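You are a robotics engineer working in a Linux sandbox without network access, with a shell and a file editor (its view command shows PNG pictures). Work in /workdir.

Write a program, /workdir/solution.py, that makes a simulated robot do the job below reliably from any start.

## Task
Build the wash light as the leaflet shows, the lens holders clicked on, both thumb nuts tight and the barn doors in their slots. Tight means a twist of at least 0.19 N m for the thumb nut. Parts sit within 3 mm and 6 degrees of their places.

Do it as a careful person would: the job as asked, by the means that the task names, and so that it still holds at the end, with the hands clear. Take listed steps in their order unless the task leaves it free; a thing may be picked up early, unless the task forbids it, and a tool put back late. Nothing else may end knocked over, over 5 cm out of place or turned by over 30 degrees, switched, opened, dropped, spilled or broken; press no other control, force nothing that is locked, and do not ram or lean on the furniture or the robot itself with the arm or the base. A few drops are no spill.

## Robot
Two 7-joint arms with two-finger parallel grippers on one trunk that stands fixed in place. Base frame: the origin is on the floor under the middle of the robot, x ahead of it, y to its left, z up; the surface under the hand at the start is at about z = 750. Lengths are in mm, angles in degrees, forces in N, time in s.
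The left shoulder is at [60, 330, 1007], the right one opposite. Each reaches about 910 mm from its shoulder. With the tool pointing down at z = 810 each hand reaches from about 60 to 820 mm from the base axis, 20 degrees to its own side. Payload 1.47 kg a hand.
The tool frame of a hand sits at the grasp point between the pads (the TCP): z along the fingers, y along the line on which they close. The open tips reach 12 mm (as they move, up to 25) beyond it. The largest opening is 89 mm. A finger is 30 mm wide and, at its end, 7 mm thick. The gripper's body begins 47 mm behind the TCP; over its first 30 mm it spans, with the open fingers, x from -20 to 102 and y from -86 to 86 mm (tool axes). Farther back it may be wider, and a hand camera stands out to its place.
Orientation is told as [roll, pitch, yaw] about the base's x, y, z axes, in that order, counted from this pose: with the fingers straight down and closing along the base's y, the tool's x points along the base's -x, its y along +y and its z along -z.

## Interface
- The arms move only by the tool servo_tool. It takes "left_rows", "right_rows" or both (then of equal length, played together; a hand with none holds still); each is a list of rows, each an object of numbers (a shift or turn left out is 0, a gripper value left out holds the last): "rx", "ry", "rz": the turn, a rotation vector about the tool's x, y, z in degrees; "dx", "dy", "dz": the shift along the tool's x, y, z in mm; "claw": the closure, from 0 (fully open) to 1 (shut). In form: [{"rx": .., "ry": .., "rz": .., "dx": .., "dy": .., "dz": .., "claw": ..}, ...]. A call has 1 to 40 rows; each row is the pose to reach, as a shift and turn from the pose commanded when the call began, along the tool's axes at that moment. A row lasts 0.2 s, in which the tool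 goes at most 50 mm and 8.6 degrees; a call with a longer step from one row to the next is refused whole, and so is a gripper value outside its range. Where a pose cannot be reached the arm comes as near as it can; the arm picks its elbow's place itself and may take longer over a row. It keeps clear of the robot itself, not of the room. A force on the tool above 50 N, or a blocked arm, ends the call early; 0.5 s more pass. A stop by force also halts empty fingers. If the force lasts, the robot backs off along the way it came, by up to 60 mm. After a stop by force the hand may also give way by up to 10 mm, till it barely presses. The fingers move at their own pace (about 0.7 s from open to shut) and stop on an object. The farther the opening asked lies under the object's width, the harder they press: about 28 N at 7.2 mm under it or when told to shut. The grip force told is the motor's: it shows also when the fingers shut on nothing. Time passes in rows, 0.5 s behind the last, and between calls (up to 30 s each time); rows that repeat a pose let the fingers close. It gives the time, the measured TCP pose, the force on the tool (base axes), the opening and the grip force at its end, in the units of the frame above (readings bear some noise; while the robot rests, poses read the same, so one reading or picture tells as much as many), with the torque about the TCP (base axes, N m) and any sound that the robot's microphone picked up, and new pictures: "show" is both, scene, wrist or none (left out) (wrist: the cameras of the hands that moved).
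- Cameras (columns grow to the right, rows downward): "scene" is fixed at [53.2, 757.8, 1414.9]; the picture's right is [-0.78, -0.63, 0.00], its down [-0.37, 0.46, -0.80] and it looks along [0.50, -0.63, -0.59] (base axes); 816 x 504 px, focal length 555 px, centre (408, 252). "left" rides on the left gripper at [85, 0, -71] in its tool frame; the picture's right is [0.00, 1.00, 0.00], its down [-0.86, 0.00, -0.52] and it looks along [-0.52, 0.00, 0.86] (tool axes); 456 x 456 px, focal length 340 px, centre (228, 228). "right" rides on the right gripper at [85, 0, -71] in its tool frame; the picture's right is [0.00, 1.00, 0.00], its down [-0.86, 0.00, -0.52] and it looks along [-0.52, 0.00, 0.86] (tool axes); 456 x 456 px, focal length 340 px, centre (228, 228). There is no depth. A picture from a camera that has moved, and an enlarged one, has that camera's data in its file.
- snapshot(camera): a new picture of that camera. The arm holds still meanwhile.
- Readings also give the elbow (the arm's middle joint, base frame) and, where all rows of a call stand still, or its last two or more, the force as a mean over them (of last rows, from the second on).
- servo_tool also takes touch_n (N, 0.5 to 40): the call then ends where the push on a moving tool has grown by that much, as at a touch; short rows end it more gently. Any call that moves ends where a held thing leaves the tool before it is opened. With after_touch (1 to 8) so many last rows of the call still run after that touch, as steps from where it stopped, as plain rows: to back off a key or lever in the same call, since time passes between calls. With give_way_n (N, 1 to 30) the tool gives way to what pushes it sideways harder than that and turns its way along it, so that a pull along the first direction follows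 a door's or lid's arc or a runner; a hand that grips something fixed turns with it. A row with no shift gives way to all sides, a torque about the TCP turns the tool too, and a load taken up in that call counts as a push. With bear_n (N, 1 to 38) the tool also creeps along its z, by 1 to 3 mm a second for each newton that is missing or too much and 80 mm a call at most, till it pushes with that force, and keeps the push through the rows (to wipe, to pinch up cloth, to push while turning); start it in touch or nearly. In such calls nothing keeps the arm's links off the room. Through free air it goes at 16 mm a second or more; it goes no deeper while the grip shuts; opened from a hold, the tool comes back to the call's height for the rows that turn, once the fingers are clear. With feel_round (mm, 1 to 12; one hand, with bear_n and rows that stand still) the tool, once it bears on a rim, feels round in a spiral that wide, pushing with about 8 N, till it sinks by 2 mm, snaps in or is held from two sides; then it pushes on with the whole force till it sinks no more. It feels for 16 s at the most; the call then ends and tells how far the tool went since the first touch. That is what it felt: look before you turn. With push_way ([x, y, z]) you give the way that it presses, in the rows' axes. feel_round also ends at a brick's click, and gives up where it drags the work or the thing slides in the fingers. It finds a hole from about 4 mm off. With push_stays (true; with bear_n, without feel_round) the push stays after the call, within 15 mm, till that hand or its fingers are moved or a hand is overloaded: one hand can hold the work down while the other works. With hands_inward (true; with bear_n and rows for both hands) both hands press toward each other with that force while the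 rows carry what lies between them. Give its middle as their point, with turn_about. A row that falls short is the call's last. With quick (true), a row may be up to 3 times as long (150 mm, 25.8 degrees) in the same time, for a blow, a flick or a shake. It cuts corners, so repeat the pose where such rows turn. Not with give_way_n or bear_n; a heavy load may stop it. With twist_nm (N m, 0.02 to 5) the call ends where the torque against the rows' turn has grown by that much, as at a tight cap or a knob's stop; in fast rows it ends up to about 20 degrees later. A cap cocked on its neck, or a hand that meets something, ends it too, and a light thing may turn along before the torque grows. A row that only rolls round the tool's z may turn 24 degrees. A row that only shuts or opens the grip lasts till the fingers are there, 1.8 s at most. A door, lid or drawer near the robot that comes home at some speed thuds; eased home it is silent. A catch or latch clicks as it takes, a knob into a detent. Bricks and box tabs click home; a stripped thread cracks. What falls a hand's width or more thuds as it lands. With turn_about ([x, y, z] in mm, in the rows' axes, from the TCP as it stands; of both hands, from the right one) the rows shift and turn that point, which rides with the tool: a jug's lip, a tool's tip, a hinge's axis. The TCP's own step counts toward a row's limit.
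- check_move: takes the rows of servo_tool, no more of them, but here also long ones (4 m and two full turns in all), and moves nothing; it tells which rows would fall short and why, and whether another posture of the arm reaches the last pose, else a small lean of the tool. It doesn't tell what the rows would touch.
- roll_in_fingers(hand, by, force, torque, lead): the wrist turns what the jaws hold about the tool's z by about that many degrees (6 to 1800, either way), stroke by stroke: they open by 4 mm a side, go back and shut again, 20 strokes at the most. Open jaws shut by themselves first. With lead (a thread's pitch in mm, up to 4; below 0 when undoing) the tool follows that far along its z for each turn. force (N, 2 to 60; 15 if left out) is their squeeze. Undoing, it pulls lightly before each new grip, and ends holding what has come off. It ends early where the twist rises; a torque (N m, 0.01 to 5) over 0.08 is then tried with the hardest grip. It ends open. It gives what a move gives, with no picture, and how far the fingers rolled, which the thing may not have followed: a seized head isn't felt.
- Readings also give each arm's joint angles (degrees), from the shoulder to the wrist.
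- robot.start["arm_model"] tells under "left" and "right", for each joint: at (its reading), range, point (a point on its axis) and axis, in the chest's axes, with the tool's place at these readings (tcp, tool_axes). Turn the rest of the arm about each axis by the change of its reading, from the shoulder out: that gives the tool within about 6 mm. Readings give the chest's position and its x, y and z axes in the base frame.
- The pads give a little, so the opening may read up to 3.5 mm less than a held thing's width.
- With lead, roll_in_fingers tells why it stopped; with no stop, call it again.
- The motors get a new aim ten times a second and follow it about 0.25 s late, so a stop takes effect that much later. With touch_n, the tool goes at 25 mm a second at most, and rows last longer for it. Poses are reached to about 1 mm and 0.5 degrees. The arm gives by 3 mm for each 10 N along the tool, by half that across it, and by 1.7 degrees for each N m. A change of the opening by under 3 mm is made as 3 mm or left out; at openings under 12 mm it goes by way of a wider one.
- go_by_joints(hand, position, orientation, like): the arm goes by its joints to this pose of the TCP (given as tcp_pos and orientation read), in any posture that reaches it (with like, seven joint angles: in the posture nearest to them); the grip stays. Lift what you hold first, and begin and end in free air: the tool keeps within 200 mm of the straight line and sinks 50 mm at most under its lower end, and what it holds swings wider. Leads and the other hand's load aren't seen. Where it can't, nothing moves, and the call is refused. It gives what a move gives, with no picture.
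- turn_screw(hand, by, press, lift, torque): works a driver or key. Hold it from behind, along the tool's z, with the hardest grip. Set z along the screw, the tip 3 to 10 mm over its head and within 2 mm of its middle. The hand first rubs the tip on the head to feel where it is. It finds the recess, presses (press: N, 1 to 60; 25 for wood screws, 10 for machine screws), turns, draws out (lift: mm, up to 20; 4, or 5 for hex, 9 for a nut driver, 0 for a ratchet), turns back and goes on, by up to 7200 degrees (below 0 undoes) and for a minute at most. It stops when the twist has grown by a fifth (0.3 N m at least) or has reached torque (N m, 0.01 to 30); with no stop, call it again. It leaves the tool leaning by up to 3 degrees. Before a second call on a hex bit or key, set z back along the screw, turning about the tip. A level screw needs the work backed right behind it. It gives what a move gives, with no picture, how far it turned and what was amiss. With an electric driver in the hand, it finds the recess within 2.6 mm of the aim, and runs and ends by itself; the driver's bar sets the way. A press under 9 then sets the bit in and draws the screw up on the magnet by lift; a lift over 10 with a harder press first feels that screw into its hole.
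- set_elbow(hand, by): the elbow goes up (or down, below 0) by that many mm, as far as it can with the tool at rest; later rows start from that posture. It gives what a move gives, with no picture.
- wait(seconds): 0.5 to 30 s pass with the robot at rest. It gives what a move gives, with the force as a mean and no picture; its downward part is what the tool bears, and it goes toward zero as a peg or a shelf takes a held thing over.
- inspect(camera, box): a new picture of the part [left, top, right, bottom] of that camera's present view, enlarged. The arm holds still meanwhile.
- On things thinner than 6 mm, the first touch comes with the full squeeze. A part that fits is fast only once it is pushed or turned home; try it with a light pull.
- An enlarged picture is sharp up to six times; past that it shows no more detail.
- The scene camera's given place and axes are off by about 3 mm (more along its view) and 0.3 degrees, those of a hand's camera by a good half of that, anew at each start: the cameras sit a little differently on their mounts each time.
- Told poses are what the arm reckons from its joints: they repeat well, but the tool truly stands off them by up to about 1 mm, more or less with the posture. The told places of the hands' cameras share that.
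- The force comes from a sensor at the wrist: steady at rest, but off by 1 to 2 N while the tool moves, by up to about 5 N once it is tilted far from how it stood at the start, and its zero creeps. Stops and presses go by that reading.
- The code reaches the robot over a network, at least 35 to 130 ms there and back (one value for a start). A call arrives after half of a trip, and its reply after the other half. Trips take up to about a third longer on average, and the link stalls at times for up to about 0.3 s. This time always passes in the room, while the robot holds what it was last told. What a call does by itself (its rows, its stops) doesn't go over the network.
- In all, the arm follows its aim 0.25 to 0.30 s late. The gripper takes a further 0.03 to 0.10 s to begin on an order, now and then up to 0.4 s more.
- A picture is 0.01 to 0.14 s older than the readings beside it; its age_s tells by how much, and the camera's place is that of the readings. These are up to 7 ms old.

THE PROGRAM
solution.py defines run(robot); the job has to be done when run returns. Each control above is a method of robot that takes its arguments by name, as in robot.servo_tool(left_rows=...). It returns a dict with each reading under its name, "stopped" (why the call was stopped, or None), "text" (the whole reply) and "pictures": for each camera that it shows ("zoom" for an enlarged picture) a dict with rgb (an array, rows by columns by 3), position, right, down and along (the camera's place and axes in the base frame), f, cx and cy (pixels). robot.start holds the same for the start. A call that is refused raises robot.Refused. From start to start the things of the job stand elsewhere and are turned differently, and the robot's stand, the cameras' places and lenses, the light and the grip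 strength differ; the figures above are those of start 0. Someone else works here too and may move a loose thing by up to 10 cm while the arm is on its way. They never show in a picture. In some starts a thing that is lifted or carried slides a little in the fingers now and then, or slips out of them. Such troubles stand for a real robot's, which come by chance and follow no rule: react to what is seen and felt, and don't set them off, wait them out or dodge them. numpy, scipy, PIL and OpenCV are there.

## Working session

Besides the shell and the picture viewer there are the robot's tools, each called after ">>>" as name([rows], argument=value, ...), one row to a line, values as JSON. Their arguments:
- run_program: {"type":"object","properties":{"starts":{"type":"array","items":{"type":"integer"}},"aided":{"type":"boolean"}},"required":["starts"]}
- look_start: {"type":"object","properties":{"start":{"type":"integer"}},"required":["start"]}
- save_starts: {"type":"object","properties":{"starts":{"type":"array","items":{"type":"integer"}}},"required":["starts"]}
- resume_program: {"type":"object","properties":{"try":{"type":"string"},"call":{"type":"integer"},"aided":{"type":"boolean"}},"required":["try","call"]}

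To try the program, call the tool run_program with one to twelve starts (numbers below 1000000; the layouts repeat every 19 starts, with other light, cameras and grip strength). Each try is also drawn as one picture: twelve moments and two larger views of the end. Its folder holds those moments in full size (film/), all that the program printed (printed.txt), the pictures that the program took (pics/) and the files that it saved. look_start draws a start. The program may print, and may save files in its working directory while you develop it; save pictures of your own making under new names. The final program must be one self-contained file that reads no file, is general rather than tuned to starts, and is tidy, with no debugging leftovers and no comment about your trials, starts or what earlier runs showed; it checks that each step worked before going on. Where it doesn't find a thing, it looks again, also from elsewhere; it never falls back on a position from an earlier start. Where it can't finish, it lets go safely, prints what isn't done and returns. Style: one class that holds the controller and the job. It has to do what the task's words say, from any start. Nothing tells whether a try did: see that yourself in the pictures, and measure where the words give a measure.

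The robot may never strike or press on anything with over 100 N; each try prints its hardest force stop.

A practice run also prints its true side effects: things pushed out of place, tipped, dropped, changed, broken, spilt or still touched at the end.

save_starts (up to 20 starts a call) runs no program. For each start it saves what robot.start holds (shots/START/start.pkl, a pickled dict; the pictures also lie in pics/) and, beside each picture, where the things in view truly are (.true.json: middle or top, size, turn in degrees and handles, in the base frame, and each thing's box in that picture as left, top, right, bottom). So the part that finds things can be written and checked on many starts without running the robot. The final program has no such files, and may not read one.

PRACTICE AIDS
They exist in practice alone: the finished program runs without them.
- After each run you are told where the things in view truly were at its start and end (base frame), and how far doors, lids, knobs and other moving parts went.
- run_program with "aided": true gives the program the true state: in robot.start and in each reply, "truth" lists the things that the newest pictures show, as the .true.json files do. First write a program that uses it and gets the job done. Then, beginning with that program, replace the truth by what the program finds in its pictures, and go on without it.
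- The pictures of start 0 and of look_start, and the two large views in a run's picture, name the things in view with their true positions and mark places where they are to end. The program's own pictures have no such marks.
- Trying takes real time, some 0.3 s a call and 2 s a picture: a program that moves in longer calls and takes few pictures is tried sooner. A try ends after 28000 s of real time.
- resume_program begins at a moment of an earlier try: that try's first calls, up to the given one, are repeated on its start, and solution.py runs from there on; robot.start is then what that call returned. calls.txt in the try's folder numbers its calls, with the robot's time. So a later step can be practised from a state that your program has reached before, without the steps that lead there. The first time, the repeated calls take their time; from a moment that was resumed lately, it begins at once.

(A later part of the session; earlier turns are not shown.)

```bash
cd /workdir && cat src/e_hand.py src/e_locate.py src/f_robot.py
```

```text
# ---------------------------------------------------------------- the hands' shape and reach

DOWN = np.diag([-1.0, 1.0, -1.0, 1.0])
SHOULDERS = {"left": np.array([60.0, 330.0, 1007.0]), "right": np.array([60.0, -330.0, 1007.0])}
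SIDES = {"left": 1, "right": -1}


def other_than(hand):
    return next(other for other in SIDES if other != hand)


def tool(xyz, yaw, lean=0.0):
    """A pose of the tool; a lean above zero lifts the side of its camera."""
    return pose(xyz, yaw, lean) @ DOWN


def closure(opening):
    return float(np.interp(opening, (0, 17.8, 36, 48.6, 61.9, 88.9), (1, 0.8, 0.6, 0.45, 0.3, 0)))


def tip_depth(opening):
    """How far the fingertips reach beyond the TCP."""
    return np.sqrt(55 ** 2 - ((opening - 18) / 2) ** 2) - 29.7


def fingers(opening):
    """Pads, their ribs and their links, in the tool frame."""
    tip, inner = tip_depth(opening), opening / 2
    return [block(half_x, half_y, low, high, (0, side * (inner + half_y)))
            for side in (-1, 1) for half_x, half_y, low, high in
            ((15, 3.5, tip - 42, tip), (13, 6.5, tip - 42, tip - 10), (16, 13, -60, tip - 36))]


def finger_mask(view, tcp, opening):
    """1 where a hand camera's picture is free of its own fingers and of its border."""
    mask = np.zeros(view.smooth.shape[:2], np.float32)
    mask[3:-3, 3:-3] = 1
    for box in fingers(opening):
        corners = [(box.x + x * box.a, box.y + y * box.b, z) for x in (-1, 1) for y in (-1, 1)
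                   for z in (box.low, box.high)]
        hull = cv2.convexHull(np.rint(project(view, apply(tcp, corners))[0]).astype(np.int32))
        cv2.fillConvexPoly(mask, hull, 0)
        cv2.polylines(mask, [hull], True, 0, 5)
    return mask


def underside(opening):
    """Points (tool frame) that span the hand's lower faces, with a margin under the body."""
    points = [np.c_[grid(np.linspace(-box.a, box.a, 7), np.linspace(-box.b, box.b, 3) + box.y), [box.high] * 21]
              for box in fingers(opening)]
    for xs, z in ((np.linspace(-22, 104, 16), -41), (np.linspace(-55, 115, 12), -72)):
        plan = grid(xs, np.linspace(-86, 86, 21))
        points.append(np.c_[plan, np.full(len(plan), z)])
    return np.vstack(points)


def hull_points(solid):
    """Points round the foot and the top of each piece of a solid."""
    return [np.vstack([np.c_[plan, np.full(len(plan), z)] for z in (piece.low, piece.high)])
            for piece in solid for plan in [perimeter(piece, 4)[0]]]


def grip_on(kind, lean):
    """The tool's pose in the frame of a part that it holds with this lean."""
    slope, tip = np.radians(lean), tip_depth(kind.width)
    floor = PLATE if kind is COVER else 0
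    tips = max(kind.tips, floor + 2.5 + 15 * abs(np.sin(slope)))
    return tool((0, 0, tips + 5 / np.cos(slope)), 0, lean) @ pose((0, 0, 5 - tip))


def holds_on(kind):
    """Ways to take up a part that lies any way up: by its top, or by its foot from the side or below."""
    holds = [SimpleNamespace(grip=grip_on(kind, lean), width=kind.width, by_foot=False, merit=4 - abs(lean) / 16)
             for lean in range(-32, 33, 8)]
    if kind is COVER:
        return holds
    tip, spin = tip_depth(kind.foot_width), pose(yaw=90 * is_door(kind))
    grips = [(spin @ tool((0, 0, kind.foot + 2.5), 0, side * lean) @ pose((-side * 17.5, 0, depth - tip)), depth)
             for side in (-1, 1) for lean in ((75, 90, 110, 130) if is_door(kind) else (90,))
             for depth in ((2.5, 3.5, 6, 10) if is_door(kind) else (3, 6, 10))]
    grips += [(spin @ tool((0, 0, kind.foot - tip), 0, 180), 10)]
    return holds + [SimpleNamespace(grip=grip, width=kind.foot_width, by_foot=True, merit=np.sqrt(depth) - 1.5)
                    for grip, depth in grips]


def between(start, goal, share):
    """The pose at this share of the straight way from one pose to another."""
    turn = Rotation.from_matrix(start[:3, :3].T @ goal[:3, :3]).as_rotvec()
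    frame = shifted(start, share * (goal[:3, 3] - start[:3, 3]))
    frame[:3, :3] = start[:3, :3] @ Rotation.from_rotvec(share * turn).as_matrix()
    return frame


def difference(start, goal):
    """Shift (mm) and turn (degrees) from one pose to another, along the axes of the first."""
    change = inverse(start) @ goal
    return change[:3, 3], Rotation.from_matrix(change[:3, :3]).as_rotvec(degrees=True)


def spare_reach(hand, frame):
    """How much farther the arm could stretch at this pose of its tool."""
    axis = frame[:3, 2]
    arm = frame[:3, 3] - 247 * axis - SHOULDERS[hand]
    along = arm @ axis
    return 649 - np.hypot(np.linalg.norm(arm - along * axis) - 76, along)


def bearing(hand, frame):
    x, y, _ = frame[:3, 3] - SHOULDERS[hand]
    return np.degrees(np.arctan2(y, x))


def wrist_turn(hand, frame):
    """About how far the last joint is from the middle of its range."""
    return wrap(heading(frame) - bearing(hand, frame) - 180)


def within_reach(hand, frame, spare=10.0):
    """The pose, drawn toward the shoulder as far as it must be."""
    inward = -pose(yaw=bearing(hand, frame))[:3, 0]
    for _ in range(60):
        if spare_reach(hand, frame) >= spare:
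            break
        frame = shifted(frame, 3 * inward)
    return frame


def sweep(hand, start, goal, bow=0.0):
    """Poses from start to goal that swing about the shoulder, bowed to one side by so much."""
    ends = [(apart(frame[:3, 3], SHOULDERS[hand]), bearing(hand, frame), wrist_turn(hand, frame), frame[2, 3])
            for frame in (start, goal)]
    leans = [pose(yaw=-heading(frame)) @ shifted(frame, -frame[:3, 3]) for frame in (start, goal)]
    turned = abs(ends[1][1] + ends[1][2] - ends[0][1] - ends[0][2])
    length = apart(start[:3, 3], goal[:3, 3])
    count = int(max(np.hypot(length, 2.4 * bow) / 25, turned / 7.5)) + 1
    aside, path = np.cross(goal[:3, 3] - start[:3, 3], (0, 0, 1)) / max(length, 1), []
    for share in np.linspace(0, 1, count + 1):
        radius, way, turn, z = np.multiply(ends[0], 1 - share) + np.multiply(ends[1], share)
        x, y, _ = SHOULDERS[hand] + radius * pose(yaw=way)[:3, 0] + bow * np.sin(np.pi * share) * aside
        path.append(pose((x, y, z), way + turn + 180) @ between(*leans, share))
    return path


# ---------------------------------------------------------------- a map of heights

CELL, CORNER, SHAPE = 2.0, np.array([0.0, -800.0]), (550, 800)
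MARGINS = (2, 4, 6, 10, 14)


def cells(points):
    index = np.rint((np.asarray(points)[..., :2] - CORNER) / CELL).astype(int)
    return np.clip(index[..., 0], 0, SHAPE[0] - 1), np.clip(index[..., 1], 0, SHAPE[1] - 1)


def grown(chart, margin):
    size = 2 * int(margin / CELL) + 1
    return cv2.dilate(chart, cv2.getStructuringElement(cv2.MORPH_ELLIPSE, (size, size)))


def clear_levels(path, points, heights):
    """How high the tool must be along a path for these points of it to pass over the heights."""
    levels = [frame[2, 3] + 14 + np.max(heights[cells(placed)] - placed[:, 2])
              for frame in path for placed in [apply(frame, points)]]
    return ndimage.maximum_filter1d(levels, 3)


def thing_of(kind, frame, base=None, fallen=False):
    """A thing on the bench, or on the housing or the rack as its base; fallen if not ready to be built in."""
    return SimpleNamespace(kind=kind, frame=frame, base=base, fallen=fallen)


def with_things(heights, things):
    """A map of heights with the solids of these things added."""
    heights = heights.copy()
    for thing in things:
        for points in hull_points(thing.kind.solid):
            points, mask = apply(thing.frame, points), np.zeros(SHAPE, np.uint8)
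            cv2.fillConvexPoly(mask, cv2.convexHull(np.stack(cells(points)[::-1], 1).astype(np.int32)), 1)
            heights[mask > 0] = np.maximum(heights[mask > 0], points[:, 2].max())
    return heights


def backdrop(views, floor, things):
    """The bench's free top, and the heights of what stands behind it: a bin, the leaning leaflet."""
    bare = (plan_view(views, "bare", floor, CORNER, SHAPE, CELL) > 0.25).astype(np.float32)
    taken = with_things(np.zeros(SHAPE, np.float32), things) > 0
    top = (ndimage.binary_opening(bare > 0, iterations=3) | taken).astype(np.float32)
    top, rows = ndimage.binary_fill_holes(grown(1 - grown(top, 36), 36) == 0), np.arange(SHAPE[0])[:, None]
    foot = np.maximum.accumulate(rows * top)
    heights = np.clip((rows - foot) * CELL * 1.45, 0, 270) * (foot > 0)
    blue = ndimage.binary_opening(plan_view(views, "blue", floor, CORNER, SHAPE, CELL) > 0.4, iterations=5)
    heights = np.maximum(heights, 135 * grown(blue.astype(np.float32), 8))
    return top, (floor + heights).astype(np.float32)


# ---------------------------------------------------------------- finding a part that lies any way up

def middle_of(kind):
    return np.array([0, 0, kind.solid[0].high / 2])


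def size_of(kind):
    return np.hypot(kind.solid[0].a, middle_of(kind)[2])


def whole_model(kind):
    return kind.model + HOLDER_INSIDE * (kind is HOLDER)


def turned(frame, kind, x):
    """A part's frame, shifted by three numbers and turned about its middle by three more."""
    middle = pose(middle_of(kind))
    return shifted(frame, x[:3]) @ middle @ pose((0, 0, 0), x[5], x[4], x[3]) @ inverse(middle)


def outline_table(kind, count=400, samples=48):
    """Directions all round a part and its outline as seen from each: places about its middle, tangents."""
    z = np.linspace(-1, 1, count)
    angle = 2.39996 * np.arange(count)
    ways, table = np.c_[np.sqrt(1 - z * z)[:, None] * np.c_[np.cos(angle), np.sin(angle)], z], []
    for eye in middle_of(kind) + 320 * ways:
        rows = outline(kind.model, eye, 1.5 + size_of(kind) / 15)
        rows = rows[~filled(kind.model, sight_lines(rows[:, :3], eye)).any(1)]
        table.append(rows[np.linspace(0, len(rows) - 1, samples).astype(int), :6] - np.r_[middle_of(kind), 0, 0, 0])
    return ways.astype(np.float32), np.array(table, np.float32)


def clues(view, kind, things, heights):
    """What a picture tells of a part: where it has its colour, its edges, and how deep it sees."""
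    known = np.zeros(view.open.shape, np.uint8)
    for points in (apply(thing.frame, points) for thing in things for points in hull_points(thing.kind.solid)):
        pixels, depth = project(view, points)
        if depth.min() > 20:
            cv2.fillConvexPoly(known, cv2.convexHull(np.rint(pixels).astype(np.int32)), 1)
    colour = colours(view)[kind.colour]
    slope = sum(unit * cv2.Sobel(view.smooth, cv2.CV_32F, *order) / 8 for unit, order in ((1, (1, 0)), (1j, (0, 1))))
    edge = np.sum(slope ** 2, 2)
    contrast = np.sqrt(abs(edge)) / (2.5 + 0.03 * np.linalg.norm(view.smooth, axis=2))
    edge *= ramp(contrast, 0.3, 1.5) / (abs(edge) + 1e-6)
    maps = np.dstack([colour * (1 - 0.75 * known) - 1.5 * (1 - colour), edge.real, edge.imag]) * view.open[..., None]
    eye, hidden = view.camera[:3, 3], heights.copy()
    row, column = (eye[:2] - CORNER) / CELL
    for share in np.arange(0.01, 0.5, 0.01):
        warp = np.array([[1 - share, 0, share * column], [0, 1 - share, share * row]])
        ahead = cv2.warpAffine(heights, warp, SHAPE[::-1], flags=cv2.INTER_NEAREST | cv2.WARP_INVERSE_MAP)
        hidden = np.maximum(hidden, (ahead - share * eye[2]) / (1 - share))
    return SimpleNamespace(view=view, maps=maps.astype(np.float32), hidden=hidden - 4)


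def likeness(table, turns, middles, all_clues, blur):
    """How well a part with these turns (matrices) and middles would agree with the pictures."""
    ways, outlines = table
    turns, middles = turns.astype(np.float32), middles.astype(np.float32)[:, None]
    scores = np.zeros(len(turns))
    for clue in all_clues:
        maps = cv2.GaussianBlur(clue.maps, (0, 0), blur)
        rows = outlines[np.argmax(((clue.view.camera[:3, 3] - middles) @ turns)[:, 0] @ ways.T, 1)]
        places, tangents = rows[..., :3] @ turns.transpose(0, 2, 1), rows[..., 3:] @ turns.transpose(0, 2, 1)
        points = middles + places
        pixels, centres = project(clue.view, points)[0], project(clue.view, middles)[0]
        along = (project(clue.view, points + tangents)[0] - pixels) @ [1, 1j]
        along = along ** 2 / (abs(along) ** 2 + 0.1)
        edges = sample(maps, pixels)
        merit = -(1 + blur / 2) * (edges[..., 1] * along.real + edges[..., 2] * along.imag)
        merit += sum(sample(maps[..., 0], centres + share * (pixels - centres)) for share in (0.5, 0.85)) / 2
        scores += np.mean(merit * (points[..., 2] > clue.hidden[cells(points)]), 1)
    return scores / min(len(all_clues), 5)


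def resting_levels(kind, turns, middles, heights):
    """How high the middle of a part with these turns lies when it rests on the heights."""
    points = np.vstack(hull_points([piece for piece in kind.model if piece.form != "hole"]))
    points = (points[::1 + len(points) // 60] - middle_of(kind)) @ turns.transpose(0, 2, 1)
    return np.max(heights[cells(middles[:, None] + 0.85 * points)] - points[..., 2], 1)


def first_guesses(kind, all_clues, heights, region, rng, count=24000):
    """Turns and middles for a part: at rest on something, and where the pictures have its colour."""
    size, places = size_of(kind), np.argwhere(region)
    plan = CORNER + CELL * places[rng.integers(len(places), size=30 * count)]
    low, high = heights[cells(plan)], grown(heights, size)[cells(plan)]
    middles = np.c_[plan, low + rng.random(len(plan)) * np.minimum(high - low + size, 2.5 * size)]
    votes = sum(sample(clue.maps[..., 0], project(clue.view, middles.reshape(30, -1, 3))[0]).ravel()
                * (middles[:, 2] > clue.hidden[cells(middles)]) for clue in all_clues)
    chance = np.clip(votes - 0.2, 1e-4, 2) ** 1.5
    middles = middles[rng.choice(len(middles), count, p=chance / chance.sum())] + rng.normal(0, 1.5, (count, 3))
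    tilts = np.where(rng.random(count) < 0.6, rng.choice([0, 180, 90, 90, 90, 90], count), rng.uniform(0, 180, count))
    if kind is COVER:
        tilts = abs(rng.normal(0, 15, count))
    angles = np.c_[rng.uniform(0, 360, count) * (not is_door(kind)), tilts, rng.uniform(0, 360, count)]
    turns = Rotation.from_euler("zxz", angles, degrees=True).as_matrix()
    resting = resting_levels(kind, turns, middles, heights)
    middles[:, 2] = np.where(abs(resting - middles[:, 2]) < 0.8 * size, resting, middles[:, 2])
    return turns, middles


def best_and_varied(scores, turns, middles, size, count, alike):
    """The indices of so many of the best guesses, with no more than so many that are alike."""
    sorts = np.rint(np.c_[middles[:, :2] / size, 0.8 * turns[:, :, 2]])
    taken, chosen = collections.Counter(), []
    for index in np.argsort(-scores):
        taken[sorts[index].tobytes()] += 1
        chosen += [index] * (taken[sorts[index].tobytes()] <= alike)
        if len(chosen) == count:
            break
    return chosen


def locate(kind, views, things, heights, region, least=0.6):
    """The frame of a part that is not one of these things and lies somewhere in a region, or None."""
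< truncated lines 313-555 >
...okout) for lookout in lookouts]
        housing = self.find_big(HOUSING, views, self.housing[:3, 3], (130, 130))
        if housing is None:
            raise Setback("the housing is not where it was")

        def place(x, view):
            return view.camera @ inverse(view.camera @ pose(x[4:7], *x[7:10])) @ nudged(housing, x[:4])

        found = fit(HOUSING.model, views, place, (3, 3, 0.4, 1, 2.2, 2.2, 2.2, 0.17, 0.17, 0.17), gap=2.5)
        print("calib", hand, found.x.round(2), round(found.support, 2))  #DEV
        if found.support < 0.7:
            raise Setback("the housing looks different from side to side")
        self.mounts[hand] = self.mounts[hand] @ pose(found.x[4:7], *found.x[7:10])
        self.housing = nudged(housing, found.x[:4])
        return views

    def find_big(self, kind, views, middle, half, height=0.0):
        """The frame of the housing, the cover or the rack, or None."""
        doors = [(thing.kind, inverse(self.rack) @ thing.frame) for thing in self.on(kind) if kind is RACK]
        plates = [apply(place, grid(np.linspace(-0.8, 0.8, 6) * door.length, (0,), (0,)))[:, :2] for door, place in doors]
        pattern = kind.pattern + [("dark", 70, np.vstack(plates))] if doors else kind.pattern
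        for _, frame in matches(pattern, views, self.floor + height, middle, half, 3):
            found = measure(kind, frame, views, blockers=[(door.model, frame @ place) for door, place in doors])
            if found.support > 0.55:
                return shifted(found.frame, (0, 0, -found.x[2]))
        return None

    def find_small(self, kind, views, middle, half):
        """Note the parts of a kind that stand free on the bench and are not known yet."""
        heights, found = self.heights(), []
        for score, frame in matches(kind.pattern, views, self.floor, middle, half, 10):
            if score > 0.35 and heights[cells(frame[:3, 3])] < self.floor + 5:
                fitted = measure(kind, frame, views)
                if fitted.support > 0.45 and score + fitted.support > 1.05:
                    found.append((score + fitted.support, fitted.frame))
        found.sort(key=lambda match: -match[0])
        self.loose += [thing_of(kind, frame) for _, frame in found[:self.unseen(kind)]]

    def find_base(self, kind, views, middle, half):
        """Look for the housing or the rack in these pictures; tells whether it was found."""
        covered = kind is HOUSING and any(part is COVER for part, _ in self.built)
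        frame = self.find_big(COVER if covered else kind, views, middle, half, COVER_FOOT * covered)
        if frame is None:
            return False
        frame = frame @ pose((0, 0, -COVER_FOOT * covered))
        flipped = kind is HOUSING and abs(wrap(heading(frame) - heading(self.housing))) > 90
        self.shift(kind, frame @ pose(yaw=180 * flipped))
        return True

    def search_base(self, kind, spot):
        """Look for the housing or the rack round the spot where it was last, then over the whole bench."""
        views = []
        print("  search", kind.name, np.round(spot))  #DEV
        for lookout in self.lookouts_over(spot, 290, (-120, 0, 120)) + self.lookouts():
            views.append(self.look_from(*lookout))
            if self.find_base(kind, views, *((spot, (170, 170)) if len(views) < 3 else self.BENCH)):
                return
        raise Setback(f"the {kind.name} is not to be seen")

    def look_round(self, kind, spot):
        """Look at a spot from all sides for a part of a kind, and note it; tells whether it is there."""
        lookouts = self.lookouts_over(spot, 220, (-140, -70, 0, 70, 140), back=70)
        views = [self.look_from(*lookout) for lookout in lookouts]
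        for base, frame in ((HOUSING, self.housing), (RACK, self.rack)):
            if apart(spot, frame[:3, 3]) < 170:
                self.find_base(base, views, frame[:3, 3], (60, 60))
        near = np.hypot(*(CELL * np.indices(SHAPE) + (CORNER - spot[:2])[:, None, None])) < 170
        frame = locate(kind, views, self.things(), self.heights(), self.top & near)
        if frame is not None:
            self.note(kind, frame)
        return frame is not None

    def search(self, kind, spot=None):
        """Look for a part round the spot where it was last, then over the whole bench."""
        print("  search", kind.name, spot is not None and np.round(spot))  #DEV
        if spot is not None and self.look_round(kind, spot):
            return
        views = [self.look_from(*lookout) for lookout in self.lookouts()]
        frame = locate(kind, views, self.things(), self.heights(), self.top, 0.4)
        if not self.look_round(kind, (self.housing if frame is None else frame)[:3, 3]):
            raise Setback(f"the {kind.name} is not to be seen")

    def take_stock(self):
        """Find the housing, set the cameras right on it, and find all the parts."""
        views = [self.look_from(*lookout) for lookout in self.lookouts()]
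        self.housing = self.find_big(HOUSING, views, *self.BENCH)
        if self.housing is None:
            raise Setback("the housing is not to be seen")
        close = [view for hand in reversed(SIDES) for view in self.calibrate(hand)]
        for view in views + close:
            view.camera = view.tcp @ self.mounts[view.hand]
        self.housing = with_yoke(self.housing, close)
        self.rack = pose()
        self.loose = [thing_of(door, pose((0, y, RACK_FLOOR)), RACK) for door, y in RACKED]
        if not self.find_base(RACK, views, *self.BENCH):
            self.search_base(RACK, self.housing[:3, 3])
        cover = self.find_big(COVER, views, *self.BENCH)
        self.loose += [] if cover is None else [thing_of(COVER, cover)]
        self.top, self.ground = backdrop(views, self.floor, self.things())
        for kind in (HOLDER, LENS, SPACER, NUT):
            self.find_small(kind, views, *self.BENCH)
        print("stock", [(t.kind.name[-6:], *t.frame[:2, 3].round().astype(int).tolist()) for t in self.loose])  #DEV

    # ------------------------------------------------------------ what is known of the bench

    def unseen(self, kind):
        """How many parts of a kind are still wanted and not found."""
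        wanted = sum(wanted is kind for step in self.steps for wanted, _ in step)
        return max(0, wanted - sum(thing.kind is kind for thing in self.loose))

    def note(self, kind, frame):
        """Note a part that has been found again, standing on the bench or fallen."""
        if kind is SPACER and slant(frame) > 90:
            frame = turned(frame, kind, (0, 0, 0, 180, 0, 0))
        if kind.symmetry is ANY_TURN:
            frame = frame @ pose(yaw=np.degrees(np.arctan2(frame[2, 1], frame[2, 0])))
        if slant(frame) < 7 and frame[2, 3] < self.floor + 3 and not is_door(kind):
            self.loose.append(thing_of(kind, pose((*frame[:2, 3], self.floor), heading(frame))))
        else:
            on_housing = np.all(abs(apply(inverse(self.housing) @ frame, middle_of(kind))[:2]) < (90, 66))
            self.loose.append(thing_of(kind, frame, HOUSING if on_housing else None, True))
        print("  noted", kind.name, apply(frame, middle_of(kind)).round(), "tilt", round(slant(frame)), self.loose[-1].fallen)  #DEV

    def on(self, base):
        return [thing for thing in self.loose if thing.base is base]

    def shift(self, base, frame):
        """Note that the housing or the rack stands at this frame, with what is on it."""
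        change = frame @ inverse(self.rack if base is RACK else self.housing)
        for thing in self.on(base):
            thing.frame = change @ thing.frame
        self.rack, self.housing = (frame, self.housing) if base is RACK else (self.rack, frame)

    def forget(self, thing):
        self.loose = [other for other in self.loose if other is not thing]

    def lose(self, thing):
        self.forget(thing)
        self.strayed = thing

    def things(self):
        """All that stands on the bench."""
        things = [thing_of(kind, frame) for kind, frame in ((HOUSING, self.housing), (RACK, self.rack))
                  if frame is not None]
        return things + self.loose + [thing_of(kind, self.housing @ seat) for kind, seat in self.built]

    def heights(self, without=None):
        return with_things(self.ground, [thing for thing in self.things() if thing is not without])

    def charts(self, without=None):
        heights = self.heights(without)
        return [grown(heights, margin) for margin in MARGINS]

    # ------------------------------------------------------------ choosing how to hold a part

    def rate(self, hand, goal, points, charts, lift):
        """How good a pose of the tool is for working; below -100 if it will not do."""
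        spare = min(spare_reach(hand, goal), spare_reach(hand, shifted(goal, (0, 0, lift))))
        turn, radius = abs(wrist_turn(hand, goal)), apart(goal[:3, 3], SHOULDERS[hand])
        if spare < 7 or turn > 155:
            return -1000.0
        placed = apply(goal, points)
        index = cells(placed)
        room = sum(bool(np.all(placed[:, 2] > chart[index])) for chart in charts)
        shunned = sum(name == hand and apart(frame[:3, 3], goal[:3, 3]) < 30
                      and abs(wrap(heading(frame) - heading(goal))) < 50 for name, frame in self.shunned)
        if room == 0:
            return -1000.0
        return (3 * np.sqrt(room) - max(0, 40 - spare) / 15 - max(0, 300 - radius) / 25
                - max(0, turn - 120) / 25 - 5 * shunned)

    def put_poses(self, hand, kind, seat, grip, charts):
        """For each turn of the grip about the seat's upright, how good the tool's pose is."""
        points, rated = underside(kind.width + 8), {}
        inward = self.housing[:2, 3] - seat[:2, 3]
        for turn in kind.turns:
            goal = seat @ pose((0, 0, kind.stop), turn) @ grip
            sight = goal[:2, 0] @ inward / max(np.linalg.norm(inward), 20)
            rated[turn] = self.rate(hand, goal, points, charts, kind.entry - kind.stop + 25) + 1.2 * sight
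        return rated

    def choose(self, kind, seat):
        """The best part, hand, grip and turn for filling a seat; with no seat, for picking up."""
        options, puts, seat_charts = [], {}, self.charts()
        for thing in [thing for thing in self.loose if thing.kind is kind and not thing.fallen]:
            charts, points = self.charts(thing), underside(kind.opening)
            for hand, lean in itertools.product(SIDES, self.LEANS):
                grip = grip_on(kind, lean)
                if (hand, lean) not in puts:
                    puts[hand, lean] = (dict.fromkeys(kind.turns, 0.0) if seat is None
                                        else self.put_poses(hand, kind, seat, grip, seat_charts))
                for turn in kind.turns:
                    put = max(((turn + more) % 360 for more in kind.symmetry), key=puts[hand, lean].get)
                    goal = thing.frame @ pose(yaw=turn) @ grip
                    score = (self.rate(hand, goal, points, charts, self.LOOK) + puts[hand, lean][put]
                             - abs(lean) / 5 - 0.5 * (hand in self.parked)
                             - abs(wrap(heading(goal) - heading(self.tcp(hand)))) / 400)
                    if score > -100:
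                        options.append(SimpleNamespace(score=score, thing=thing, hand=hand, turn=put - turn,
                                                       grip=pose(yaw=turn) @ grip, width=kind.width,
                                                       opening=kind.opening))
        return max(options, key=lambda option: option.score, default=None)

    def door_seat(self, hand, kind, grip):
        """The best free seat for a door in this grip: its score, and the door's frame on the housing."""
        charts = self.charts()
        return max(((score, seat @ pose(yaw=turn)) for wanted, seat in self.steps[-1] if wanted is kind
                    for turn, score in self.put_poses(hand, kind, self.housing @ seat, grip, charts).items()),
                   key=lambda option: option[0])

    def door_lean(self, hand, kind):
        """The best lean for this hand to set a door in with, and its score."""
        rated = {lean: self.door_seat(hand, kind, grip_on(kind, lean))[0] - abs(lean) / 5 for lean in self.LEANS}
        return max(rated.items(), key=lambda option: option[1])

    def choose_hold(self, thing):
        """The best hand and grip for taking up a fallen part, or None."""
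        kind, charts, options = thing.kind, self.charts(thing), []
        can_take = {hand: not is_door(kind) or self.door_lean(hand, kind)[1] > -100 for hand in SIDES}
        for hold, hand, room in itertools.product(holds_on(kind), SIDES, (16, 11, 7)):
            points = underside(hold.width + room)
            useful = (can_take[other_than(hand)] if hold.by_foot
                      else not is_door(kind) or self.door_seat(hand, kind, hold.grip)[0] > -100)
            for turn in kind.turns:
                goal = thing.frame @ pose(yaw=turn) @ hold.grip
                if slant(goal @ DOWN) < 47:
                    score = (self.rate(hand, goal, points, charts, 30) + hold.merit + room / 6 + 8 * useful
                             - slant(goal @ DOWN) / 10 - 6 * abs(goal[2, 1]))
                    options.append(SimpleNamespace(score=score, thing=thing, hand=hand, width=hold.width,
                                                   grip=pose(yaw=turn) @ hold.grip, opening=hold.width + room,
                                                   by_foot=hold.by_foot))
        return max((option for option in options if option.score > -100), key=lambda option: option.score, default=None)

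    def free_place(self, hand):
        """A clear place on the bench for the held part, if possible one that both hands reach."""
        kind, grip = self.held.kind, inverse(self.held.frame)
        room = CELL * ndimage.distance_transform_edt(self.top & (self.heights() < self.floor + 1))
        size = max(np.hypot(piece.a, piece.b * (piece.form == "block")) for piece in kind.solid)
        charts, points, options = self.charts(), underside(kind.opening), []
        for x, y in grid(range(260, 760, 20), range(-500, 501, 20)):
            if room[cells((x, y))] > size + 12:
                spare = min(spare_reach(name, tool((x, y, self.floor + 100), 0)) for name in SIDES)
                options.append((min(room[cells((x, y))] - size, 45) + min(spare, 50) / 2
                                - apart((x, y), self.housing[:3, 3]) / 20, x, y))
        for _, x, y in sorted(options, reverse=True):
            rated = {turn: self.rate(hand, pose((x, y, self.floor), turn) @ grip, points, charts, 45)
                     for turn in ANY_TURN}
            if max(rated.values()) > 0:
                return pose((x, y, self.floor), max(rated, key=rated.get))
        raise Setback("there is no room to put it down")
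```

```bash
cd /workdir && sed -n 112,153p src/e_locate.py; sed -n 1,215p src/f_robot.py
```

```text
            break
    return chosen


def locate(kind, views, things, heights, region, least=0.6):
    """The frame of a part that is not one of these things and lies somewhere in a region, or None."""
    rng, table, size = np.random.default_rng(0), outline_table(kind), size_of(kind)
    all_clues = [clues(view, kind, things, heights) for view in views]
    known = [apply(thing.frame, middle_of(kind)) for thing in things if thing.kind is kind]

    def rated(turns, middles, step):
        fresh = np.all([np.linalg.norm(middles - place, axis=1) > 10 for place in known], 0)
        return likeness(table, turns, middles, all_clues, 0.7 + step * (0.8 + size / 20)) * fresh

    turns, middles = first_guesses(kind, all_clues, heights, region, rng)
    scores = rated(turns, middles, 1)
    for count, alike, step in ((400, 6, 1), (250, 4, 0.8), (150, 3, 0.6), (100, 2, 0.5), (60, 2, 0.35),
                               (40, 1, 0.25), (25, 1, 0.15), (16, 1, 0.1)):
        best = best_and_varied(scores, turns, middles, size, count, alike)
        shape = len(best), 5000 // len(best)
        changes = rng.normal(0, step, (*shape, 6)) * np.linspace(0, 1, shape[1])[:, None]
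        swings = Rotation.from_rotvec(0.4 * changes[..., 3:].reshape(-1, 3)).as_matrix().reshape(*shape, 3, 3)
        turns, middles = turns[best, None] @ swings, middles[best, None] + (3 + size / 8) * changes[..., :3]
        scores = rated(turns.reshape(-1, 3, 3), middles.reshape(-1, 3), step).reshape(shape)
        best = np.arange(len(best)), scores.argmax(1)
        turns, middles, scores = turns[best], middles[best], scores[best]
    blockers, core, found = [(thing.kind.solid[:1], thing.frame) for thing in things], -grown(-heights, 6), []
    for index in best_and_varied(scores, turns, middles, size, 8, 1):
        frame = pose(middles[index])
        frame[:3, :3] = turns[index]
        frame = frame @ pose(-middle_of(kind))
        for start in [frame] + [turned(frame, kind, (0, 0, 0, 180, 0, 0))] * (kind is HOLDER):
            fitted = fit(whole_model(kind), views, lambda x, _: turned(start, kind, x), (1.2, 1.2, 1.2, 3, 3, 3),
                         blockers, reach=5.0, gap=1.5 + size / 50)
            middle = apply(fitted.frame, middle_of(kind))
            sunk = resting_levels(kind, fitted.frame[None, :3, :3], middle[None], core)[0] - middle[2]
            merit = fitted.support + 0.15 * min(scores[index], 1.2) - 0.04 * np.clip(sunk - 1.5, 0, 4)
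            found.append((merit * ramp(fitted.count, 30, 90), fitted.frame, (round(scores[index], 2), round(fitted.support, 2), round(sunk), round(slant(fitted.frame)))))
    found.sort(key=lambda option: -option[0])  #DEV
    print("  locate", [(round(float(f[0]), 2), *map(float, f[2])) for f in found[:3]])  #DEV
    merit, frame, _ = max(found, key=lambda option: option[0])
    return frame if merit > least else None


# ---------------------------------------------------------------- the controller and the job

class Setback(Exception):
    """A step did not work; it can be tried again."""


class WashLight:
    SURVEY = ((300, 160, 1100, 10, 0), (560, 170, 1100, 10, 0), (700, 230, 1090, 165, 20),
              (600, 360, 1100, 60, 0), (330, 330, 1100, 70, 0))
    BENCH = (530, 50), (380, 620)
    LEANS = (0, 8, -8, 16, -16, 24, 32)
    LOOK = 65.0
    TORQUE = 0.28
    MEETING = 400.0, 0.0, 1030.0
    PATIENCE = 24

    def __init__(self, robot):
        self.robot, self.readings = robot, dict(robot.start)
        self.mounts = {hand: inverse(self.tcp(hand)) @ camera_of(robot.start["pictures"][hand]) for hand in SIDES}
        self.bench = {hand: np.array([80.0, 118.0, 102.0]) for hand in SIDES}
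        self.floor = 750.0
        self.top, self.ground = None, np.full(SHAPE, self.floor, np.float32)
        self.housing = self.rack = self.held = self.strayed = None
        self.loose, self.built, self.shunned, self.slack, self.sounds = [], [], [], [], []
        self.steps = [list(step) for step in STEPS]
        self.parked = set()

    # ------------------------------------------------------------ readings and moves

    def call(self, control, **arguments):
        try:
            reply = getattr(self.robot, control)(**arguments)
        except self.robot.Refused as refusal:
            raise Setback(f"a move was refused: {refusal}") from refusal
        self.readings.update(reply)
        self.sounds += [sound for sound in ("snap", "click", "pop", "crack") if sound in str(reply.get("heard"))]
        return reply

    def tcp(self, hand):
        roll, pitch, yaw = self.readings[hand + "_orientation"]
        return pose(self.readings[hand + "_tcp_pos"], yaw, pitch, roll) @ DOWN

    def opening(self, hand):
        return self.readings[hand + "_grip_width"]

    def holds(self, hand):
        return self.held is not None and self.held.hand == hand

    def play(self, hand, rows, **options):
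        """Run rows; a part that has left the fingers meanwhile is a setback."""
        reply = self.call("servo_tool", **{hand + "_rows": rows}, **options)
        if self.holds(hand) and (abs(self.opening(hand) - self.held.width) > min(3.0, 0.6 * self.held.width)):
            self.strayed, self.held = thing_of(self.held.kind, self.tcp(hand) @ self.held.frame), None
            raise Setback("it slipped out of the fingers")
        return reply

    def move(self, hand, goals, step=40.0, opening=None, **options):
        """Go straight through these poses; tells whether the move was stopped."""
        poses, here, turned = [], self.tcp(hand), 0.0
        for goal in goals:
            shift, turn = (np.linalg.norm(part) for part in difference(here, goal))
            count = int(max(shift / step, turn / 7.6)) + 1
            poses += [between(here, goal, (i + 1) / count) for i in range(count)]
            here, turned = goal, turned + turn
        size = 20 if turned > 150 else 40
        grip = {} if opening is None else {"claw": closure(opening)}
        for first in range(0, len(poses), size):
            if first and np.linalg.norm(difference(self.tcp(hand), poses[first - 1])[0]) > 8:
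                return True
            rows = [dict(zip(("dx", "dy", "dz", "rx", "ry", "rz"), map(float, np.r_[difference(self.tcp(hand), goal)])),
                         **grip) for goal in poses[first:first + size]]
            if self.play(hand, rows, **options)["stopped"]:
                return True
        return False

    def rise(self, hand, by, step=30.0):
        path = [within_reach(hand, shifted(self.tcp(hand), (0, 0, by * share)), 2) for share in (0.4, 1)]
        self.move(hand, path, step)

    def set_fingers(self, hand, opening):
        return self.call("servo_tool", **{hand + "_rows": [{"claw": closure(opening)}]})

    def bear(self, hand, force, rows, **options):
        """Push straight down with this force for so many rows."""
        down = [float(value) for value in -self.tcp(hand)[2, :3]]
        reply = self.play(hand, [{"dz": 0.0}] * rows, bear_n=force, push_way=down, **options)
        self.log(hand, "bear %s %s" % (force, options), reply)  #DEV
        return reply

    def ease(self, hand):
        """Take the push off, so that the arm does not spring when the fingers open."""
        if self.readings[hand + "_wrist_force"][2] > 4:
            self.bear(hand, 1.5, 6, give_way_n=1)

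    def release(self, hand):
        self.ease(hand)
        width, self.held = self.held.width, None
        self.set_fingers(hand, max(width + 8, 14))
        self.rise(hand, 45, 9.0)

    def travel(self, hand, goal, opening=None):
        """Go to a pose through free air, no higher than needed to clear what stands on the way."""
        self.park(other_than(hand))
        self.parked.discard(hand)
        self.swing(hand, goal, opening)

    def free_route(self, hand, goal, opening):
        """The way of an empty hand: over all that stands between here and the goal."""
        path = sweep(hand, self.tcp(hand), goal)
        points = np.vstack([underside(self.opening(hand)), underside(opening or self.opening(hand))])
        levels = np.maximum(clear_levels(path, points, grown(self.heights(), 24)), [frame[2, 3] for frame in path])
        levels = np.minimum(np.maximum.accumulate(levels), np.maximum.accumulate(levels[::-1])[::-1])
        return [shifted(frame, (0, 0, z - frame[2, 3])) for frame, z in zip(path, levels)]

    def carrying_route(self, hand, goal):
        """The way of a held part: low and over the bare bench, where it comes to least harm if it falls."""
        part = apply(self.held.frame, np.vstack(hull_points(self.held.kind.solid)))
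        points, heights = np.vstack([underside(self.held.width), part]), grown(self.heights(), 20)
        crowded = grown(((heights > self.floor + 5) | ~self.top).astype(np.float32), 20)
        routes = []
        for bow in (0, 40, -40, 80, -80, 130, -130):
            path = sweep(hand, self.tcp(hand), goal, bow)
            levels = clear_levels(path, points, heights)
            levels[[0, -1]] = np.maximum(levels[[0, -1]], (path[0][2, 3], path[-1][2, 3]))
            path = [shifted(frame, (0, 0, z - frame[2, 3])) for frame, z in zip(path, levels)]
            if bow == 0 or all(spare_reach(hand, frame) > 10 and abs(wrist_turn(hand, frame)) < 160
                               and apart(frame[:3, 3], SHOULDERS[hand]) > 260 for frame in path):
                under = [apply(frame, part) for frame in path]
                risk = sum(1 + 4 * crowded[cells(at)].mean() + 12 * np.mean(~self.top[cells(at)])
                           + (at[:, 2].min() - self.floor) / 50 for at in under)
                routes.append((risk, path))
        return min(routes, key=lambda route: route[0])[1]

    def swing(self, hand, goal, opening=None):
        if not self.holds(hand):
            self.straighten(hand, 55)
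        path = self.carrying_route(hand, goal) if self.holds(hand) else self.free_route(hand, goal, opening)
        path = [within_reach(hand, frame) for frame in path]
        stopped = self.move(hand, [path[0], *path, path[-1], goal], 26.0 if self.holds(hand) else 40.0, opening)
        if not stopped and self.at(hand, goal, 12.0) and not self.at(hand, goal, 2.0):
            self.move(hand, [goal])
        if stopped or not self.at(hand, goal, 4.0):
            self.shunned.append((hand, goal))
            self.straighten(hand, 20)
            raise Setback("the arm does not get there")

    def at(self, hand, goal, tolerance):
        shift, turn = difference(self.tcp(hand), goal)
        return np.linalg.norm(shift) < tolerance and np.linalg.norm(turn) < tolerance / 2

    def straighten(self, hand, twist):
        """If the arm is twisted by more than this, bring its elbow back over the line to the hand."""
        joints, side = self.readings[hand + "_joint angles"], SIDES[hand]
        if abs(joints[2]) < twist:
            return
        lack = self.floor + 240 + 60 * self.holds(hand) - self.tcp(hand)[2, 3]
        if lack > 0:
            self.rise(hand, lack, 40.0)
        here = self.tcp(hand)
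        like = [-side * bearing(hand, here), 10, 0, joints[3], 0, 70, side * wrist_turn(hand, here)]
        with contextlib.suppress(Setback):
            self.call("go_by_joints", hand=hand, position=list(self.readings[hand + "_tcp_pos"]),
                      orientation=list(self.readings[hand + "_orientation"]), like=[float(angle) for angle in like])

    def park(self, hand):
        if hand not in self.parked:
            self.swing(hand, tool((290, 560 * SIDES[hand], 1040), 110 * SIDES[hand]))
            self.straighten(hand, 30)
            self.parked.add(hand)

    # ------------------------------------------------------------ looking

    def look(self, hand):
        """A picture of a hand's camera, taken when the arm has come to rest."""
        picture = self.play(hand, [{"dz": 0.0}], show="wrist")["pictures"][hand]
        smooth = cv2.GaussianBlur(np.asarray(picture["rgb"], np.float32), (0, 0), 0.6)
        bench = bench_colour(smooth)
        self.bench[hand] = self.bench[hand] if bench is None else bench
        view = SimpleNamespace(hand=hand, tcp=self.tcp(hand), camera=self.tcp(hand) @ self.mounts[hand],
                               f=picture["f"], centre=np.array([picture["cx"], picture["cy"]]), smooth=smooth,
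                               bench=self.bench[hand], colours=None)
        view.open = finger_mask(view, view.tcp, self.opening(hand))
        return view

    def look_from(self, hand, goal):
        self.travel(hand, goal, 89)
        return self.look(hand)

    def lookouts(self):
        """Hands and poses whose pictures cover the whole bench."""
        return [(hand, tool((x, side * y, z), side * yaw, lean))
                for hand, side in SIDES.items() for x, y, z, yaw, lean in self.SURVEY]

    def lookouts_over(self, spot, height, turns, hand=None, back=0.0):
        """A hand and poses from which it sees a spot from several sides, standing back by so much."""
        hand = hand or max(SIDES, key=lambda name: 60 * (name not in self.parked) - apart(spot, SHOULDERS[name]))
        over = within_reach(hand, tool((spot[0], spot[1], self.floor + height), 0), 25)
        turns = sorted(turns, key=lambda turn: -turn * wrist_turn(hand, self.tcp(hand)))
        poses = [tool(over[:3, 3], bearing(hand, over) + 180 + turn) @ pose((back, 0, 0)) for turn in turns]
        return [(hand, within_reach(hand, frame, 20)) for frame in poses]

    def calibrate(self, hand):
        """Find how the camera truly sits on its hand by looking at the housing from four sides."""
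        lookouts = self.lookouts_over(self.housing[:3, 3], BOARD + 130, (-140, -50, 40, 130), hand)
        views = [self.look_from(*lookout) for lookout in lookouts]
        housing = self.find_big(HOUSING, views, self.housing[:3, 3], (130, 130))
        if housing is None:
            raise Setback("the housing is not where it was")

        def place(x, view):
            return view.camera @ inverse(view.camera @ pose(x[4:7], *x[7:10])) @ nudged(housing, x[:4])

        found = fit(HOUSING.model, views, place, (3, 3, 0.4, 1, 2.2, 2.2, 2.2, 0.17, 0.17, 0.17), gap=2.5)
```

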